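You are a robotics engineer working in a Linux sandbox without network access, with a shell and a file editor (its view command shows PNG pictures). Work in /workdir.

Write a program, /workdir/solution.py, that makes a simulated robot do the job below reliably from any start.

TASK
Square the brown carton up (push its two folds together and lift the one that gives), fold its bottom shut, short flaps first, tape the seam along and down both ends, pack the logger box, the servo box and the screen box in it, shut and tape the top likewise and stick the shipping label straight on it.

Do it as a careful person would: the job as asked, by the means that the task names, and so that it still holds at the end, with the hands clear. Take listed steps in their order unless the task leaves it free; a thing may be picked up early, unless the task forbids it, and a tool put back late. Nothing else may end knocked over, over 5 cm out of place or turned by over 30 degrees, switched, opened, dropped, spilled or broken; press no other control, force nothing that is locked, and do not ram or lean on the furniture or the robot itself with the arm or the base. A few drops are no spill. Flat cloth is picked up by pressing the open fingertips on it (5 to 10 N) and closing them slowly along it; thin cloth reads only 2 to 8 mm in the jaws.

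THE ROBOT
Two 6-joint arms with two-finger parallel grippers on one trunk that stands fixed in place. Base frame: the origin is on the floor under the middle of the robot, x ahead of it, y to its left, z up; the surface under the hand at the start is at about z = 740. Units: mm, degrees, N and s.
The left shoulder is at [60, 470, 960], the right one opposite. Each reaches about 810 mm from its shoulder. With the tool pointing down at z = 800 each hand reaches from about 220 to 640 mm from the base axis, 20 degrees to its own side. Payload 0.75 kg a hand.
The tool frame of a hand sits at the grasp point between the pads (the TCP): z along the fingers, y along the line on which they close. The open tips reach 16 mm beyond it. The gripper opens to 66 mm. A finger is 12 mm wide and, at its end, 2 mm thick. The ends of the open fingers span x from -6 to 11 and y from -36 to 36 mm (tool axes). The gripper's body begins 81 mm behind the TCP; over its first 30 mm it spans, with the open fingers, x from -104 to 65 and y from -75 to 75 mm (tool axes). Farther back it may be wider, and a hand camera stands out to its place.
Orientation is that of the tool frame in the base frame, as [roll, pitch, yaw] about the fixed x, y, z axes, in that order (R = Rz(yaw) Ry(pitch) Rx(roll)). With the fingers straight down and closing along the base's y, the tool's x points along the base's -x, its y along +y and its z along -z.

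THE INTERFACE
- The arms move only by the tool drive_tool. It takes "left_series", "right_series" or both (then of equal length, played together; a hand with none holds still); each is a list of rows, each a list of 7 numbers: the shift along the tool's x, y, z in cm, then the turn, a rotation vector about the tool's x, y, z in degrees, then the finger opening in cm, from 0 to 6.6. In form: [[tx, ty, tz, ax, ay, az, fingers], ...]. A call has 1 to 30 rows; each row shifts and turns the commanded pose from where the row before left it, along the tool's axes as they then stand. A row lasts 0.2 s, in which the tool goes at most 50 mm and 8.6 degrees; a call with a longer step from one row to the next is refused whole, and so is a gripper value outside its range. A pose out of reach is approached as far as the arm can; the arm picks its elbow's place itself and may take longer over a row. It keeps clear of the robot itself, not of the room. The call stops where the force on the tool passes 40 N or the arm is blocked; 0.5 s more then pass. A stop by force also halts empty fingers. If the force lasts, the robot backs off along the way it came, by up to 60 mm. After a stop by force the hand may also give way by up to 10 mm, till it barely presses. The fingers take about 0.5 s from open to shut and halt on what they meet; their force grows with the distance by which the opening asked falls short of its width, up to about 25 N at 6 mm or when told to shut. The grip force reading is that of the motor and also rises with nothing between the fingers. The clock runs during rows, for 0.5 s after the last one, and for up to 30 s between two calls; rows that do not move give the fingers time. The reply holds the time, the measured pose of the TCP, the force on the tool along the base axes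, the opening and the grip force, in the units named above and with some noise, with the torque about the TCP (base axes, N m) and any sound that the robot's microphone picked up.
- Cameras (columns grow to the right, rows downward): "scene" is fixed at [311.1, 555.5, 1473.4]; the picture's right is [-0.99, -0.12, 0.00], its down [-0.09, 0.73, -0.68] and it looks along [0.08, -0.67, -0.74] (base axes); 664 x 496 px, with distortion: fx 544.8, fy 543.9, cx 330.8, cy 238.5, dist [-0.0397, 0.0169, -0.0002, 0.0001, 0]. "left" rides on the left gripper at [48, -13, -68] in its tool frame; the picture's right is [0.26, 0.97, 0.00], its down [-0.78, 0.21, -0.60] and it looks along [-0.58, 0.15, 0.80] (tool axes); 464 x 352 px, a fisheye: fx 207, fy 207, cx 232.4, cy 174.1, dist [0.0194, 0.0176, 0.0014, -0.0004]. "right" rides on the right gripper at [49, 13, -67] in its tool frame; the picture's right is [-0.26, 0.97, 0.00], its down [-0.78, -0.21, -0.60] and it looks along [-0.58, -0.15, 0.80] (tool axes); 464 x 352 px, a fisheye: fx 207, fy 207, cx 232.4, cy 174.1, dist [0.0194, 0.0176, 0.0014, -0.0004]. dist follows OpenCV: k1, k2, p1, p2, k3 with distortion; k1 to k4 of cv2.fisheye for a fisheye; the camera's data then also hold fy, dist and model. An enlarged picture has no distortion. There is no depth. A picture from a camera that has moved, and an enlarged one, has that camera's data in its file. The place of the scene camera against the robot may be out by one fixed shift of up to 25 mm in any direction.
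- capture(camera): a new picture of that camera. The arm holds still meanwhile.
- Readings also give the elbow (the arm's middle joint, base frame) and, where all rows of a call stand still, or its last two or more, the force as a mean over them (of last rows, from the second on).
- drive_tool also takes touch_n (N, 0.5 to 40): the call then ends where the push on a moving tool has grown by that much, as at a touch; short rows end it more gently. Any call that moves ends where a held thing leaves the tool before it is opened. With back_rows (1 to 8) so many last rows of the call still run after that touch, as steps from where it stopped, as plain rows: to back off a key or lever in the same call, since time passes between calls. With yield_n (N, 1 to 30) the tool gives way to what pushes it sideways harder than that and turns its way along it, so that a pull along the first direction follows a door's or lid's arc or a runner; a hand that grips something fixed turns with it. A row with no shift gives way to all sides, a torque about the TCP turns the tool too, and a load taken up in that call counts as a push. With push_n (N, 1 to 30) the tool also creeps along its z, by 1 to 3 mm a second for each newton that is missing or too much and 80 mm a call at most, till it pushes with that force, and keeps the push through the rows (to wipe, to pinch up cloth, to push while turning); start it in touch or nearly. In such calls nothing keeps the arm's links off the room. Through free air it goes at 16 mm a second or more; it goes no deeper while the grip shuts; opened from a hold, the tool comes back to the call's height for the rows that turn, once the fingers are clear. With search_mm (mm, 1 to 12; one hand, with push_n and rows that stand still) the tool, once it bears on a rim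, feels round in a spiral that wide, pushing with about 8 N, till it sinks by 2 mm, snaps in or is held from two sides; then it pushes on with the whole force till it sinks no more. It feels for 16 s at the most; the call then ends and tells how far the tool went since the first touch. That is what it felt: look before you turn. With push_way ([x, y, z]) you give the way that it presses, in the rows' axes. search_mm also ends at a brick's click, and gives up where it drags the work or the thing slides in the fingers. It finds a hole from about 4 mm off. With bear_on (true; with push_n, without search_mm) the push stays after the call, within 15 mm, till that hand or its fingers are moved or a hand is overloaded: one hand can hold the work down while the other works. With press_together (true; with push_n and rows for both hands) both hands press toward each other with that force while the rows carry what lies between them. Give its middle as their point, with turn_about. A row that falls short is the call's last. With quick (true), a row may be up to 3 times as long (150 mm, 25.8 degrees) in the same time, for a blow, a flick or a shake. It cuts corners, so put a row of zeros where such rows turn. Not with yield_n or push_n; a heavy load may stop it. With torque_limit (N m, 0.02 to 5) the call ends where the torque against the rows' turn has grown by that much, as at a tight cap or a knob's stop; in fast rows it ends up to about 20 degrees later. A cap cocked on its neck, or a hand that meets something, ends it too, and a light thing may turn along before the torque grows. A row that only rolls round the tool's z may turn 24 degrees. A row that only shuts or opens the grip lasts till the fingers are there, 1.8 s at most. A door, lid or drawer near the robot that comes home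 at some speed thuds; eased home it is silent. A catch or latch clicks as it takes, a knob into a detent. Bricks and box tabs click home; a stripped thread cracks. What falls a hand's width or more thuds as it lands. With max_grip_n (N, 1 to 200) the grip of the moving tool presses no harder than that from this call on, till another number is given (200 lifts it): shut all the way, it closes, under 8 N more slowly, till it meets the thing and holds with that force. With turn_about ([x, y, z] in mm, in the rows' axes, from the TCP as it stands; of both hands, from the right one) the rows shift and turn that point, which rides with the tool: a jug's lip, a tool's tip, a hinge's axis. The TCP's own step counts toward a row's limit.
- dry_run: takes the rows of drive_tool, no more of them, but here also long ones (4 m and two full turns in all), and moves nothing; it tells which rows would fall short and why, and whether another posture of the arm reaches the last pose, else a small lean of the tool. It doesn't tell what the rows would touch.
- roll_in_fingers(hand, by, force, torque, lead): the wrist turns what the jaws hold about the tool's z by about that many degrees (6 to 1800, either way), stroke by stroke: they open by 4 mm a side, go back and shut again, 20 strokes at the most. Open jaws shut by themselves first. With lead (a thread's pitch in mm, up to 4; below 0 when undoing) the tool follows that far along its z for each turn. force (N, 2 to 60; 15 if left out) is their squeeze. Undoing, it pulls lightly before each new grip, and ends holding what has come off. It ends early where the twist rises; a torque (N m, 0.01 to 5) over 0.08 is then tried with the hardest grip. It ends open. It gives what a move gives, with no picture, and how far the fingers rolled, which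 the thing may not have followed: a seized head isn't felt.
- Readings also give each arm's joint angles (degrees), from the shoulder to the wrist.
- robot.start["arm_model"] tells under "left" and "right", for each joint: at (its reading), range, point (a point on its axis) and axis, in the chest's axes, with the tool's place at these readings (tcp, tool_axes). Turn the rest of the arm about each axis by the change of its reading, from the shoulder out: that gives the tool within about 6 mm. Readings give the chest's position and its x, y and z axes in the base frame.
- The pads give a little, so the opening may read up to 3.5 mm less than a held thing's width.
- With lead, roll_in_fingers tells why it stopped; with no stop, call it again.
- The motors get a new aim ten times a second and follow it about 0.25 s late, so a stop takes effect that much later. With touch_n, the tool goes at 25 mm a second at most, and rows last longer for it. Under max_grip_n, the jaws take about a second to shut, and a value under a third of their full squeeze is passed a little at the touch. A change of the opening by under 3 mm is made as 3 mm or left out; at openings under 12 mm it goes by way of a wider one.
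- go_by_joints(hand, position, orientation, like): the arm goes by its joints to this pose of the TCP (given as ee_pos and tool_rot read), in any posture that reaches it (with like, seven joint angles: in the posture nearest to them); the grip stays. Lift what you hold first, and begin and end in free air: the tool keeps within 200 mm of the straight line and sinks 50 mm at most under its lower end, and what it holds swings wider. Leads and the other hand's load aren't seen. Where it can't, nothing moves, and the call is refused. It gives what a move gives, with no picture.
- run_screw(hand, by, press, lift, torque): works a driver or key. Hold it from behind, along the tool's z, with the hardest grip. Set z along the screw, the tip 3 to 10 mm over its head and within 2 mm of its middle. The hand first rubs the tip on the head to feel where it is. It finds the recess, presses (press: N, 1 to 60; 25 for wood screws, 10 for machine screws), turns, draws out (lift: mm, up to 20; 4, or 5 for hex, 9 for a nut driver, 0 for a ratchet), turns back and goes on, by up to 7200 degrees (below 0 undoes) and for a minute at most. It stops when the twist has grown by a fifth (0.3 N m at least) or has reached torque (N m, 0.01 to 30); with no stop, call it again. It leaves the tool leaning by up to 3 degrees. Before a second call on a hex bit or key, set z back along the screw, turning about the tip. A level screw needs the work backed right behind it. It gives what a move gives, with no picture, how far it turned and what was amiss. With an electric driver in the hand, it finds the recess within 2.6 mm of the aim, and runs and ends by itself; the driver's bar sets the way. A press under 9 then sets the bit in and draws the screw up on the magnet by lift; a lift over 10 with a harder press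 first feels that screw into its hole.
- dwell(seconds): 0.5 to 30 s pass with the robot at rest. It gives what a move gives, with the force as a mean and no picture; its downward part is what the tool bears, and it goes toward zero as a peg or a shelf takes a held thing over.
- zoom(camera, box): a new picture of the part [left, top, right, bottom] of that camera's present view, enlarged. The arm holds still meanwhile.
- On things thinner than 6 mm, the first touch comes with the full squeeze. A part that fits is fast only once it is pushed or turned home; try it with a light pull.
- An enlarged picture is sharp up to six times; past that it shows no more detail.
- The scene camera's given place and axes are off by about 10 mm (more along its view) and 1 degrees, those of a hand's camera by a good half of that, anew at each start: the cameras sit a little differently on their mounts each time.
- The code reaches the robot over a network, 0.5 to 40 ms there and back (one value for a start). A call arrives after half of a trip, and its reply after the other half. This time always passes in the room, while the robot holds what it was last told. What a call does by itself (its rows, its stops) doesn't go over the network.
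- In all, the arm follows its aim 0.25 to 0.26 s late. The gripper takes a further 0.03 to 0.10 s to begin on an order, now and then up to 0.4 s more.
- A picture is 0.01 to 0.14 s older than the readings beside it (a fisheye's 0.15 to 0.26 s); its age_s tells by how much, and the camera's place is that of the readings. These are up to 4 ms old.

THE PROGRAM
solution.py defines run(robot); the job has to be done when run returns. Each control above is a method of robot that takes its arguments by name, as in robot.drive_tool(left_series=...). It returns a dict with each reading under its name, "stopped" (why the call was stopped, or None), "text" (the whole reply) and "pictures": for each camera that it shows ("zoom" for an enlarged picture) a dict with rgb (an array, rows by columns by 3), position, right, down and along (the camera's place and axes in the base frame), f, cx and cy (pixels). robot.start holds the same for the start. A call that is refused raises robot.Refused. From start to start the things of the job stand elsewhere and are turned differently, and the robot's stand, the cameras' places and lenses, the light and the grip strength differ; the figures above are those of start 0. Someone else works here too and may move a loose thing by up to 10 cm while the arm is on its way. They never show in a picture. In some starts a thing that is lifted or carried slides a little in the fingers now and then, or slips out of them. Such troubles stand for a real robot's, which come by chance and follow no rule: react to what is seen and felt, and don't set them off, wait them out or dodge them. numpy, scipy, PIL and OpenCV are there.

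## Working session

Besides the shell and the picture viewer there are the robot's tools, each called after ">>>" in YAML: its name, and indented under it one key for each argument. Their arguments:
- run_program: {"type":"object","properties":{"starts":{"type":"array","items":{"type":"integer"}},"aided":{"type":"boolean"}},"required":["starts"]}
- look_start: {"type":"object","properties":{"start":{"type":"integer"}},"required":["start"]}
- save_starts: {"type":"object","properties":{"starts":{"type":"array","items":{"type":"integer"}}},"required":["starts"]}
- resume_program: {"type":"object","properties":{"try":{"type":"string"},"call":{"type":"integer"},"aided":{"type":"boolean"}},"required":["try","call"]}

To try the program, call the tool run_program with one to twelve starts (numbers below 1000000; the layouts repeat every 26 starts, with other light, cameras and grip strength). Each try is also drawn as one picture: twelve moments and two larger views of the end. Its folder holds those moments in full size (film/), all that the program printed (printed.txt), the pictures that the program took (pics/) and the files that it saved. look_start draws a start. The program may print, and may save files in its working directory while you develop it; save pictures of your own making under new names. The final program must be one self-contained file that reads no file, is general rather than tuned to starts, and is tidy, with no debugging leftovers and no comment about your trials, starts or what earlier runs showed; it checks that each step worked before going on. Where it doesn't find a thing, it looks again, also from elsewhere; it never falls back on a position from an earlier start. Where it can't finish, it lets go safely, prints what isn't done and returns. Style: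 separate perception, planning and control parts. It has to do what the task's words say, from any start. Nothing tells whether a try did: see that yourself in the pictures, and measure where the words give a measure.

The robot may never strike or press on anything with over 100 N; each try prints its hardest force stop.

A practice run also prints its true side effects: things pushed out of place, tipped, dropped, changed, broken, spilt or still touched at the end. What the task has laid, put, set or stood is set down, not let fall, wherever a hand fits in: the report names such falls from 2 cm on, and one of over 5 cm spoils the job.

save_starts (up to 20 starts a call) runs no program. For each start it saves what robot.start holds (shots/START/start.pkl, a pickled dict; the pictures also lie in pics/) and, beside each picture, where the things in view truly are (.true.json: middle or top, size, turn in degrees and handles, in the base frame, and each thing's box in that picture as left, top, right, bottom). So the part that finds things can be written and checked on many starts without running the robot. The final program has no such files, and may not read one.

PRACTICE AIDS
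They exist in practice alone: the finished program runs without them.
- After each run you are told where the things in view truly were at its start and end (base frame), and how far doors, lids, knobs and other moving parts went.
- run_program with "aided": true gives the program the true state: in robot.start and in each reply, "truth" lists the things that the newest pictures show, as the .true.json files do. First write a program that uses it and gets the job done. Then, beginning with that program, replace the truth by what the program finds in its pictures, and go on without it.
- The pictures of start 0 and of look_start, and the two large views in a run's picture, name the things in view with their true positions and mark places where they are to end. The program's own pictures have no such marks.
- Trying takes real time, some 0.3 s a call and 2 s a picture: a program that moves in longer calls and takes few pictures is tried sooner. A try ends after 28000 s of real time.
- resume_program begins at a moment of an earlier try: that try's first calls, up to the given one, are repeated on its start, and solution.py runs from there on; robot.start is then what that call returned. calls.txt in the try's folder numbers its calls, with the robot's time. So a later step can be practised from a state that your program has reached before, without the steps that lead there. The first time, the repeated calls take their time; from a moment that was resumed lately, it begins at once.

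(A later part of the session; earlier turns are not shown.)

```bash
cd /workdir && cat dev/core.py
```

```text
"""geometry, kinematics, low-level control"""
import numpy as np
from scipy.spatial.transform import Rotation

SIDES = ('left', 'right')
X, Y, Z = np.eye(3)
TABLE = 740.0


def vec(*a):
    return np.array(a, float)


def unit(v):
    return np.asarray(v, float) / np.linalg.norm(v)


def norm(v):
    return float(np.linalg.norm(v))


def sind(a):
    return np.sin(np.radians(a))


def cosd(a):
    return np.cos(np.radians(a))


def atand(y, x):
    return np.degrees(np.arctan2(y, x))


def wrap(a, period=360):
    return (a + period / 2) % period - period / 2


def cross(a, b):
    return np.array([a[1] * b[2] - a[2] * b[1], a[2] * b[0] - a[0] * b[2], a[0] * b[1] - a[1] * b[0]])


def turn(v):
    """Rotation matrix of a rotation vector in degrees."""
    a = norm(v)
    if a < 1e-9:
        return np.eye(3)
    x, y, z = v / a
    k = np.array([[0, -z, y], [z, 0, -x], [-y, x, 0]])
    return np.eye(3) + sind(a) * k + (1 - cosd(a)) * k @ k


def rotvec(R):
    return Rotation.from_matrix(R).as_rotvec(degrees=True)


def axes(z, x=None, y=None):
    """Right-handed axes with this z, and x or y as near to the given one as can be."""
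    z = unit(z)
    y = unit(cross(z, x)) if y is None else unit(y - z * (y @ z))
    return np.c_[cross(y, z), y, z]


class Pose:
    def __init__(self, p=(0, 0, 0), R=np.eye(3)):
        self.p, self.R = np.array(p, float), R

    def __matmul__(self, other):
        return Pose(self.at(other.p), self.R @ other.R)

    def __add__(self, shift):
        return Pose(self.p + shift, self.R)

    def __sub__(self, shift):
        return Pose(self.p - shift, self.R)

    def inv(self):
        return Pose(-self.p @ self.R, self.R.T)

    def at(self, *point):
        return np.array(point if len(point) == 3 else point[0], float) @ self.R.T + self.p

    def local(self, point):
        return (point - self.p) @ self.R

    def nudged(self, d):
        return Pose(self.p + d[:3], turn(d[3:]) @ self.R)

    def minus(self, other):
        return np.r_[self.p - other.p, rotvec(self.R @ other.R.T)]

    def turned(self, v, about):
        R = turn(v)
        return Pose(about + R @ (self.p - about), R @ self.R)

    def toward(self, other, share):
        return self.nudged(other.minus(self) * share)


UPPER, FORE, HAND = np.hypot(300, 60), 300.0, 199.7
LIMITS = np.array([[-175, -104, 2, -175, -105, -175], [175, 70, 178, 175, 126, 175]], float)
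TOOL_AXES = np.array([[0, 0, 1], [0, 1, 0], [-1, 0, 0.]])
SIGN = {'left': 1, 'right': -1}


def shoulder(side):
    return vec(60, 470 * SIGN[side], 960)


def chain(side, q):
    """Tool pose, and a point and the direction of each joint's axis."""
    s, S = SIGN[side], shoulder(side)
    upper = turn(-s * q[0] * Z) @ turn(q[1] * Y)
    elbow = S + upper @ vec(60, 0, 300)
    fore = upper @ turn((q[2] - 90) * Y)
    wrist = elbow + fore[:, 0] * FORE
    hand = fore @ turn(-s * q[3] * X) @ turn(q[4] * Y)
    tool = Pose(wrist + hand[:, 0] * HAND, hand @ turn(-s * q[5] * X) @ TOOL_AXES)
    return (tool, np.array([S, S, elbow, wrist, wrist, wrist]),
            np.array([-s * Z, upper[:, 1], upper[:, 1], -s * fore[:, 0], hand[:, 1], -s * hand[:, 0]]))


def fk(side, q):
    return chain(side, q)[0]


def ik(side, pose, near=None, margin=0, by_bend=False):
    """Joint angles for a pose (the wrist's posture nearest to near), or None."""
    s = SIGN[side]
    w = pose.p - pose.R[:, 2] * HAND - shoulder(side)
    d = norm(w)
    if not 60 < d < UPPER + FORE - 1:
        return None
    azimuth, rise = atand(w[1], w[0]), atand(w[2], np.hypot(w[0], w[1]))
    upper = rise + np.degrees(np.arccos((UPPER ** 2 + d * d - FORE ** 2) / (2 * UPPER * d)))
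    fore = rise - np.degrees(np.arccos((FORE ** 2 + d * d - UPPER ** 2) / (2 * FORE * d)))
    q2 = atand(300, 60) - upper
    T = (turn(azimuth * Z) @ turn(-fore * Y)).T @ pose.R
    z, found = T[:, 2], []
    for flip in (1, -1):
        bend = flip * np.degrees(np.arccos(np.clip(z[0], -1, 1)))
        roll = atand(flip * z[1], -flip * z[2])
        rest = (turn(roll * X) @ turn(bend * Y)).T @ T
        found.append(vec(-s * azimuth, q2, 90 - fore - q2, -s * roll, bend, -s * atand(rest[2, 1], rest[1, 1])))
    q = found[0] if near is None else min(found, key=lambda q: np.abs(wrap(q - near))[[4] if by_bend else [3, 4, 5]].sum())
    if margin is None or (np.all(q > LIMITS[0] + margin) and np.all(q < LIMITS[1] - margin)):
        return q
    return None


def weight_torques(side, q, load=(0, Z)):
    tool, points, dirs = chain(side, q)
    S, elbow, wrist = points[1:4]
    parts = [(.8, (S + elbow) / 2, 1), (.8, elbow + (wrist - elbow) * .61, 2), (.85, tool.at(0, 0, -107), 5),
             (load[0], tool.at(load[1]), 5)]
    tau = np.zeros(6)
    for mass, centre, last in parts:
        arm = (centre - points) / 1000
        tau[:last + 1] += (9.81 * mass * (dirs[:, 1] * arm[:, 0] - dirs[:, 0] * arm[:, 1]))[:last + 1]
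    return tau


def posture(side, poses, now=None):
    """(room to the joints' ends in degrees, first joint angles) of the wrist posture that suits a path best."""
    found = []
    for near in (vec(0, 0, 0, 0, 90, 0), vec(0, 0, 0, 0, -90, 0)) if now is None else (now,):
        room, path = 60, []
        for pose in poses:
            q = ik(side, pose, path[-1] if path else near, None, by_bend=not path and now is None)
            if q is None:
                room = -360
                break
            step = np.abs(q - path[-1]).max() if path else 0
            room = min(room, *(q - LIMITS[0]), *(LIMITS[1] - q), 2 * (q[2] - 20), 90 - step)
            path.append(q)
        found.append((room - .02 * np.abs([q[3:] for q in path] or 0).mean(), path[0] if path else None))
    return max(found, key=lambda f: f[0])


SAG, GIVE = vec(0, .137, .125, .68, .32, .3), vec(.73, .17, .15, .62, .31, 3)
DRAG, DRAG_LOAD = vec(.13, .2, .5, .2, .3, .2), vec(0, .09, 0, 0, 0, 0)


class Failed(Exception):
    pass


class Arm:
    """What is known of one arm. Poses are true ones: the readings corrected by the joints' offsets."""

    def __init__(self, side, reading):
        self.side = side
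        self.offset = np.zeros(6)
        self.fix = np.zeros(6)
        self.lead = np.zeros(6)
        self.load = (0, Z)
        self.push = (np.zeros(3), 16 * Z)
        self.grip = 66.0
        self.read(reading)
        self.goal = self.pose
        self.aim = self.q
        self.sent = self.reading

    def read(self, r):
        s = self.side
        self.reading = Pose(r[s + '_ee_pos'], Rotation.from_euler('xyz', r[s + '_tool_rot'], degrees=True).as_matrix())
        joints = np.delete(np.array(r[s + '_joint angles'], float), 2)
        q = ik(s, self.reading, joints, None)
        self.q = joints if q is None or np.abs(q - joints).max() > 3 else q
        self.force = np.array(r[s + '_contact_force'], float)
        self.moment = np.array(r[s + '_moment'], float)
        self.gap, self.squeeze = r[s + '_finger_gap'], r[s + '_grasp_force']

    @property
    def pose(self):
        return fk(self.side, self.q + self.offset)

    @property
    def error(self):
        return self.pose.minus(self.goal)

    def command(self, goal, near, lead, posture=False):
        """Joint target, friction lead and the pose to command so that the tool truly comes to goal."""
        q = ik(self.side, goal.nudged(self.fix), near, None)
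        if q is None or np.any(np.abs(q - near) > 100) or np.any((q - self.offset - LIMITS[0]) * (LIMITS[1] - q + self.offset) < 0):
            raise Failed(f'the {self.side} hand cannot reach {goal.p.round()}')
        q = q - self.offset
        tau = weight_torques(self.side, q, self.load)
        drag = DRAG + DRAG_LOAD * np.abs(tau)
        lead = np.zeros(6) if lead is None else np.clip(lead + 8 * (q - near), -drag, drag)
        tool, points, dirs = chain(self.side, q)
        force, point = self.push
        press = np.cross(dirs, tool.at(point) - points) @ force / 1000
        return q, lead, fk(self.side, q - SAG * tau + GIVE * press + lead)


class Control:
    def __init__(self, robot):
        self.robot = robot
        self.arms = {s: Arm(s, robot.start) for s in SIDES}
        self.reply = robot.start

    def __getitem__(self, side):
        return self.arms[side]

    def call(self, name, **args):
        reply = getattr(self.robot, name)(**args)
        if 'left_ee_pos' in reply:
            self.reply = reply
            for arm in self.arms.values():
                arm.read(reply)
        return reply

    def done(self):
        pass

    def jump(self, side, goal, near=None):
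        """Go by the joints, through free air."""
        arm = self[side]
        arm.fix = np.zeros(6)
        q = ik(side, goal, near)
        if q is None:
            raise Failed(f'the {side} hand cannot reach {goal.p.round()}')
        q, _, sent = arm.command(goal, q, None)
        reply = self.call('go_by_joints', hand=side, position=sent.p.tolist(), like=np.insert(q, 2, 0).tolist(),
                          orientation=Rotation.from_matrix(sent.R).as_euler('xyz', degrees=True).tolist())
        arm.goal, arm.aim, arm.sent, arm.lead = goal, q, sent, np.zeros(6)
        if reply['stopped']:
            arm.goal, arm.aim, arm.sent = arm.pose, arm.q, arm.reading
        self.done()
        return not reply['stopped']

    def move(self, paths, speed=150, spin=30, grip={}, push={}, wait=0, relax=True, **options):
        """Move the hands together through their lists of poses; False if the robot stopped on the way."""
        paths = {s: p if isinstance(p, list) else [p] for s, p in paths.items()}
        goals = {s: [self[s].goal] for s in paths}
        for i in range(max(map(len, paths.values()))):
            ends = {s: p[min(i, len(p) - 1)] or goals[s][-1] for s, p in paths.items()}
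            steps = [ends[s].minus(goals[s][-1]) for s in paths]
            n = int(np.ceil(max(max(norm(d[:3]) / speed, norm(d[3:]) / spin, .01) for d in steps) * 5 - 1e-6))
            for s in paths:
                goals[s] += [goals[s][-1].toward(ends[s], (k + 1) / n) for k in range(n)]
        plan = {}
        for s in paths:
            arm = self[s]
            arm.grip = grip.get(s, arm.grip)
            plan[s] = [(arm.goal, arm.aim, arm.lead, arm.sent)]
            before, (after, point) = arm.push[0], push.get(s, arm.push)
            for k, goal in enumerate(goals[s][1:] + goals[s][-1:] * (wait + relax)):
                arm.push = (before + (after - before) * min(1, (k + 1) / (len(goals[s]) - 1)), point)
                plan[s].append((goal, *arm.command(goal, *plan[s][-1][1:3])))
            if relax:
                plan[s].append((goals[s][-1], *arm.command(goals[s][-1], plan[s][-1][1], None)))
        for i in reversed(range(1, len(plan[s]))):
            steps = [rows[i][3].minus(rows[i - 1][3]) for rows in plan.values()]
            n = int(max(max(norm(d[:3]) / 45, norm(d[3:]) / 8) for d in steps)) + 1
            for rows in plan.values():
                rows[i:i] = [(*rows[i][:3], rows[i - 1][3].toward(rows[i][3], k / n)) for k in range(1, n)]
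        count = len(plan[s]) - 1
        for first in range(0, count, 30):
            part = {s: plan[s][first:first + 31] for s in plan}
            series = {s + '_series': [[*(a[3].local(b[3].p) / 10).tolist(), *rotvec(a[3].R.T @ b[3].R).tolist(), self[s].grip / 10]
                                      for a, b in zip(rows, rows[1:])] for s, rows in part.items()}
            stopped = self.call('drive_tool', **series, **options)['stopped']
            for s, rows in part.items():
                arm = self[s]
                arm.goal, arm.aim, arm.lead, arm.sent = rows[-1]
                if stopped:
                    arm.goal, arm.aim, arm.lead, arm.sent = min(rows, key=lambda r: norm(r[3].minus(arm.reading)))
                    if f'({s} hand)' in stopped or len(part) == 1:
                        arm.goal, arm.aim, arm.lead, arm.sent = arm.pose, arm.q, np.zeros(6), arm.reading
            self.done()
            if stopped:
                return False
        return True

    def trim(self, *sides, tol=1.2, free=(), tries=3):
        """Correct what is left between the hands and their goals, but for the free directions."""
        for _ in range(tries):
            off = []
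            for s in sides:
                e = self[s].error
                for d in free:
                    e[:3] -= d * (e[:3] @ d)
                if norm(e[:3]) > tol or norm(e[3:]) > max(1, tol / 2):
                    self[s].fix = np.clip(self[s].fix - .8 * np.clip(e, -10, 10), -25, 25)
                    off.append(s)
            if not off or not self.move({s: None for s in off}):
                break

    def follow(self, paths, gain=.7, most=30, **options):
        """Go through the poses one by one against a load, making up for what the arms give way."""
        for poses in zip(*paths.values()):
            if not self.move(dict(zip(paths, poses)), relax=False, **options):
                return False
            for s in paths:
                self[s].fix[:3] = np.clip(self[s].fix[:3] - gain * self[s].error[:3], -most, most)
        return True
```

```bash
cd /workdir && cat dev/ex.py dev/dbg.py && cat solution.py
```

```text
from dbg import *
I=Pose((-42,18,23),np.c_[(-cosd(37.5),0,sind(37.5)),Y,(-sind(37.5),0,-cosd(37.5))])
ROLLER=vec(142,-51,0)
class Ex(Dev):
    def top(c,end=-1):
        B=c.box(); w=B.R[:,2]*np.sign(B.R[0,2]+.3*B.R[1,2]*-1); c.mem['T']=Pose(B.at(0,end*45.5,0),axes(Z,x=w)); c.done(); return c.mem['T']
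    def nw(c,e='bottom'):
        o='top' if e=='bottom' else 'bottom'
        return f"long {c.now(f'front {e} flap')}/{c.now(f'back {e} flap')} sw {c.now(f'back {o} flap')} {c.now('left wall')} {f0(c.T('brown carton back wall')['centre'])} y{c.T('brown carton').get('yaw')}"
    def hold(c,x,a,z,e=24.5,gap=66):
        Rm=axes(X*cosd(e)-Z*sind(e),x=Y); return c.mem['T']@Pose(vec(x,a,z+2)-Rm@vec(0,-(gap/2+2),16),Rm)
    def gp(c,a,z,ph,x=0):
        gx=Y*cosd(ph)-Z*sind(ph); gy=Y*sind(ph)+Z*cosd(ph); G=Pose((0,0,0),np.c_[gx,gy,cross(gx,gy)])
        return c.mem['T']@(G+(vec(x,a,z)-G.at(ROLLER)))@c.mem.get('I',I).inv()
    def roller(c): return c.mem['T'].local((c['right'].pose@c.mem.get('I',I)).at(ROLLER))
    def pic(c,p=(0,20,0),half=90):
        sc=c.cap('scene'); c.zoomat(sc,'scene',c.mem['T'].at(*p),half)
    def fetch(c):
        R=c['right']; t=c.T('red tape gun'); G=Pose(t['centre'],turn(Z*t['yaw'])); H=Pose((-42,-17,-4),axes(-Z,y=Y)); c.mem['G']=G
        c.jump('right',G@H+Z*150,vec(0,0,0,0,90,0)); c.move(dict(right=G@H+Z*50),grip=dict(right=44)); c.trim('right')
        c.move(dict(right=G@H),speed=50); c.trim('right'); c.move(dict(right=None),grip=dict(right=0),wait=4)
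        R.load=(.33,I.at(25,-5,0)); c.move(dict(right=R.goal+Z*150),speed=50); c.cap('scene'); c.gun()
    def clamp(c,T,gap,tau=12,z=-25): return {h:T@tip(vec(0,SIGN[h]*(113.5+gap+6*sind(tau)),z),axes(-SIGN[h]*Y*cosd(tau)-Z*sind(tau),x=-Z)) for h in SIDES}
    def steer(c,T,end,tau=14):
        clamp=lambda T,g:c.clamp(T,g,tau); P=[T+Z*20]+[(T.toward(end,k/6))+Z*20 for k in range(1,7)]
        for h in SIDES:
            m,q=posture(h,[clamp(p,0)[h] for p in [T]+P]); print(h,m,q); c.jump(h,clamp(T,25)[h]+Z*120,q)
        c.move(clamp(T,12),grip=dict(left=66,right=66)); c.trim(*SIDES); c.move(clamp(T,0),speed=30)
        for p in [T]+P:
            for h in SIDES: c[h].push=(-SIGN[h]*p.R[:,1]*10,16*Z)
            c.move(clamp(p,0),speed=100,relax=False)
        c.move(clamp(end,0),speed=50); c.show('down')
        for h in SIDES: c[h].push=(0*Z,16*Z)
        c.move(clamp(end,0),speed=50); c.move(clamp(end,14),speed=80); c.move({h:c[h].goal+Z*140 for h in SIDES})
    def iron(c,way,psi,e,s,a,lift=0):
        Rm=axes(X*cosd(e)-Z*sind(e),x=Y)
        p=Y*a+way*X*(76.75-75*sind(psi)+1.75*cosd(psi))+Z*(75*cosd(psi)+1.75*sind(psi)+lift)
        return c.mem['T']@Pose(p-Rm@vec(0,-(35+.4*s),16-s),Rm)
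    def shut(c,a,e='bottom',rest=45):
        L=c['left']
        P=[c.iron(1,30,37,14,a,25),c.iron(1,30,37,14,a,5)]; c.move(dict(left=P)); c.trim('left')
        far=c.iron(1,58,37,14,a); T=c.mem['T']
        x0=T.local(far.at(0,-35,16))[0]
        def tp(x,z,e): return c.hold(x,a,z,e)
        steps=[(c.iron(1,40,37,14,a),4),(c.iron(1,49,37,14,a),4),(far,5),(tp(x0+6,28,35),7),(tp(x0+10,19,32),8),(tp(x0+11,9,28),9),(tp(x0+11,0,24.7),10)]
        for p,f in steps:
            L.push=(-Z*f,vec(0,-43,0)); c.follow(dict(left=[p]),speed=50,most=8); print(f0(T.local(L.pose.at(0,-35,16))),c.nw(e),f0(L.force),f1(L.error),f0(L.fix[:3]))
    def inhand(c):
        t=c.truth['red tape gun']; P=c['right'].pose; p=P.local(vec(*t['centre'])); d=P.local(vec(*t['handles'][0]))-p
        pv=atand(-d[2],d[0]); ip=atand(-d[1],np.hypot(d[0],d[2]))-10.5
        J=Pose(p,turn(Y*(pv-37.5))@I.R@turn(Z*ip)); G=c.mem['T'].inv()@P@J
        return J,f"pv{pv:.0f} ip{ip:.1f} roller{f0(G.at(ROLLER))} ph{atand(-G.R[2,0],G.R[1,0]):.0f} ax{np.round(np.degrees(G.R[1:,2])).tolist()}"
    def go(c,p,**k):
        while not c.move(p,**k) and 'left the tool' in c.reply['stopped']: p={h:(q[-1] if isinstance(q,list) else q) for h,q in p.items()}
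    def carry(c,T,end,h='right'):
        opts=[]
        for side in (1,-1):
            for sx in (1,-1):
                g=tip(vec(side*76.75,0,40),axes(-Z,x=sx*Y)); P=[(T.toward(end,k/4))@g for k in range(5)]
                opts.append((*posture(h,[P[0]+Z*80]+P),g,side,sx))
        m,q,g,*o=max(opts,key=lambda o:o[0]); print('carry',m,q,o)
        c.jump(h,T@g+Z*110,q); c.move({h:T@g+Z*50},grip={h:36}); c.trim(h); c.move({h:T@g},speed=80); c.trim(h)
        c.move({h:None},grip={h:1},wait=5); c.show('pinched',[h]); print(c[h].gap,c[h].squeeze)
        c[h].load=(.09,g.local(vec(0,0,-45)))
        c.move({h:[T@g+Z*15]+[(T.toward(end,k/4))@g+Z*15 for k in range(1,5)]},speed=80); c.trim(h); c.box()
        c[h].load=(0,Z); c.move({h:end@g},speed=40); c.move({h:None},grip={h:30},wait=3); c.move({h:end@g+Z*100},speed=100)
def hand(T,h,way,a,b,z,g,be,off=0):
    b,be,off=b*way,be*way,off*way
    n=SIGN[h]*Y; up=Z*cosd(be)+X*sind(be)
    return T@tip(vec(b,SIGN[h]*a,z)+off*cross(Y,up),axes(-up*cosd(g)-n*sind(g),x=-n))
PATH=[(135,56,56,32,-38,66),(116,56,55,30,-38,66),(106,57,54,28,-38,66),(95,58,49,26,-38,66),(85,60,44,24,-38,66),(77,61,35,22,-38,66),(70,62,27,20,-38,66),(66,62,18,20,-38,66),(63,62,8,20,-38,66),(60,63,-3,20,-38,66),
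      (58,67,-4,20,-40,60),(57,71,-4,20,-41,50),(56,73,-4,20,-42,40),(55,73,-4,20,-43,29),(54,73,-4,20,-44,19),(52,73,-4,20,-46,9)]
import pickle,glob,os
from core import *
from base import Cam
np.set_printoptions(precision=1, suppress=True, linewidth=220)
CAL={0:dict(left=vec(-.34,-.56,.92,1.23,-.91,-4.4),right=vec(-.1,-.19,.09,-.15,.94,4.3))}
def f0(a): return '['+' '.join(f'{x:.0f}' for x in a)+']'
def f1(a): return '['+' '.join(f'{x:.1f}' for x in a)+']'
class Dev(Control):
    def __init__(s,robot,st=None):
        super().__init__(robot); s.n=0; s.mem={}; s.truth={}
        if st in CAL:
            for h in SIDES: s[h].offset=CAL[st][h]; s[h].goal=s[h].pose
        if robot.start.get('clock',1)>0:
            best=1e9
            for f in sorted(glob.glob('/workdir/runs/*/st2.pkl'),key=os.path.getmtime)[-40:]:
                with open(f,'rb') as fh:
                    while True:
                        try: e=pickle.load(fh)
                        except Exception: break
                        d=abs(e['clock']-s.reply['clock'])+np.abs(e['pos']-s.key()).sum()*.1
                        if d<=best: best=d; t=e
            print('resumed; match',round(best,2),'call',t['n'])
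            s.arms,s.mem,s.n,s.truth=t['arms'],t['mem'],t['n'],t['truth']
        for a in s.arms.values():
            if not hasattr(a,'push'): a.push=(np.zeros(3),16*Z)
        s.upd(robot.start)
    def key(s): return np.r_[s.reply['left_ee_pos'],s.reply['right_ee_pos']]
    def upd(s,r):
        for t in r.get('truth',[]) or []: s.truth[t['name']]=t
    def call(s,name,**k):
        s.n+=1; r=super().call(name,**k); s.upd(r)
        if r.get('stopped'): print(f'[{s.n}] STOP',r['stopped'][:110])
        for l in r['text'].split('\n'):
            if any(w in l for w in('sound','heard','microph','short')): print(f'[{s.n}] >>',l[:200])
        return r
    def done(s):
        with open('st2.pkl','ab') as f: pickle.dump(dict(clock=s.reply['clock'],pos=s.key(),arms=s.arms,mem=s.mem,n=s.n,truth=s.truth),f)
    def cap(s,c):
        r=s.call('capture',camera=c); s.done(); return Cam(r['pictures'][c])
    def zoom(s,c,box):
        r=s.call('zoom',camera=c,box=[int(b) for b in box]); s.done(); return Cam(r['pictures']['zoom'])
    def zoomat(s,cam,c,P,half):
        u=cam.proj(P)[0]; H,W=cam.rgb.shape[:2]; hx=half; hy=half*.75
        u=np.clip(u,[hx,hy],[W-hx,H-hy])
        return s.zoom(c,[u[0]-hx,u[1]-hy,u[0]+hx,u[1]+hy])
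    def T(s,n): return s.truth[n]
    def now(s,n): return s.truth.get('brown carton '+n,{}).get('now',np.nan)
    def show(s,tag='',hs=SIDES):
        print(f'[{s.n}] {tag}',*[f'| {h[0].upper()} {f0(s[h].pose.p)} e{f0(s[h].error)} F{f0(s[h].force)} g{s[h].gap:.0f}' for h in hs])
    def carton(s):
        t=s.truth; c=t.get('brown carton',{}); bw=t.get('brown carton back wall',{}).get('centre',[]); g=lambda n:f'{s.now(n):.0f}'
        print(f"     C {f0(c.get('centre',[]))} y{c.get('yaw')} t{c.get('tilt')} bw{f0(bw)} ang {g('left wall')}/{g('right wall')} bot(f,r,b,l)",*[g(w+' bottom flap') for w in('front','right','back','left')],' top',*[g(w+' top flap') for w in('front','right','back','left')])
    def gun(s,tag=''):
        t=s.truth['red tape gun']; P=s['right'].pose
        print(f"     gun {tag} c{f0(t['centre'])} y{t['yaw']} t{t['tilt']} in hand: c{f0(P.local(vec(*t['centre'])))} h{f0(P.local(vec(*t['handles'][0])))}")
    def box(s,cam='scene'):
        from shapes import carton_slabs,WALLS
        r=s.call('capture',camera=cam); s.done(); T={t['name']:t for t in r['truth']}
        nm=[('brown carton' if (w,p)==('front','wall') else f'brown carton {w} {p}') for w in WALLS for p in('wall','bottom flap','top flap')]
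        th=[T[n]['now'] if 'back' not in n else 180-T[n]['now'] for n in nm[3::3] if n in T][0]
        fl=[T.get(n,{}).get('now',0) for n in nm[1::3]+nm[2::3]]
        S=carton_slabs(th,fl); A=np.array([x[0].p for x,n in zip(S,nm) if n in T]); B=np.array([T[n]['centre'] for n in nm if n in T])
        Rm=Rotation.align_vectors(B-B.mean(0),A-A.mean(0))[0].as_matrix(); P=Pose(B.mean(0)-Rm@A.mean(0),Rm)
        print(f"     box {f0(P.p)} u{np.round(Rm[:,0],2).tolist()} v{np.round(Rm[:,1],2).tolist()} th{th:.0f} bot(f,r,b,l)",*[f"{T[n]['now']:.0f}" if n in T else '-' for n in nm[1::3]],'top',*[f"{T[n]['now']:.0f}" if n in T else '-' for n in nm[2::3]],f'res {np.abs(P.at(A)-B).max():.1f}')
        return P
def tip(p,Rm): return Pose(p-Rm[:,2]*16,Rm)
import sys; sys.path.insert(0,'/workdir/dev')
from ex import *
import hand as H
def run(robot):
    c=Ex(robot,0); L,R=c['left'],c['right']; T=c.mem['T']
    def pin(h,a,b,z,g,be,gap): return hand(T,h,1,a,b,z,g,be,gap/2+2)
    nw=lambda:f"{c.now('left bottom flap')}/{c.now('right bottom flap')} "+c.nw()
    c.cap('scene')
    for k,p in enumerate(PATH[4:7]):
        ok=c.follow({h:[pin(h,*p)] for h in SIDES},speed=60,grip={h:p[5] for h in SIDES})
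        print(p[:3],nw(),f0(L.force),f0(R.force),f0(L.error),f0(R.error)); c.cap('scene')
```

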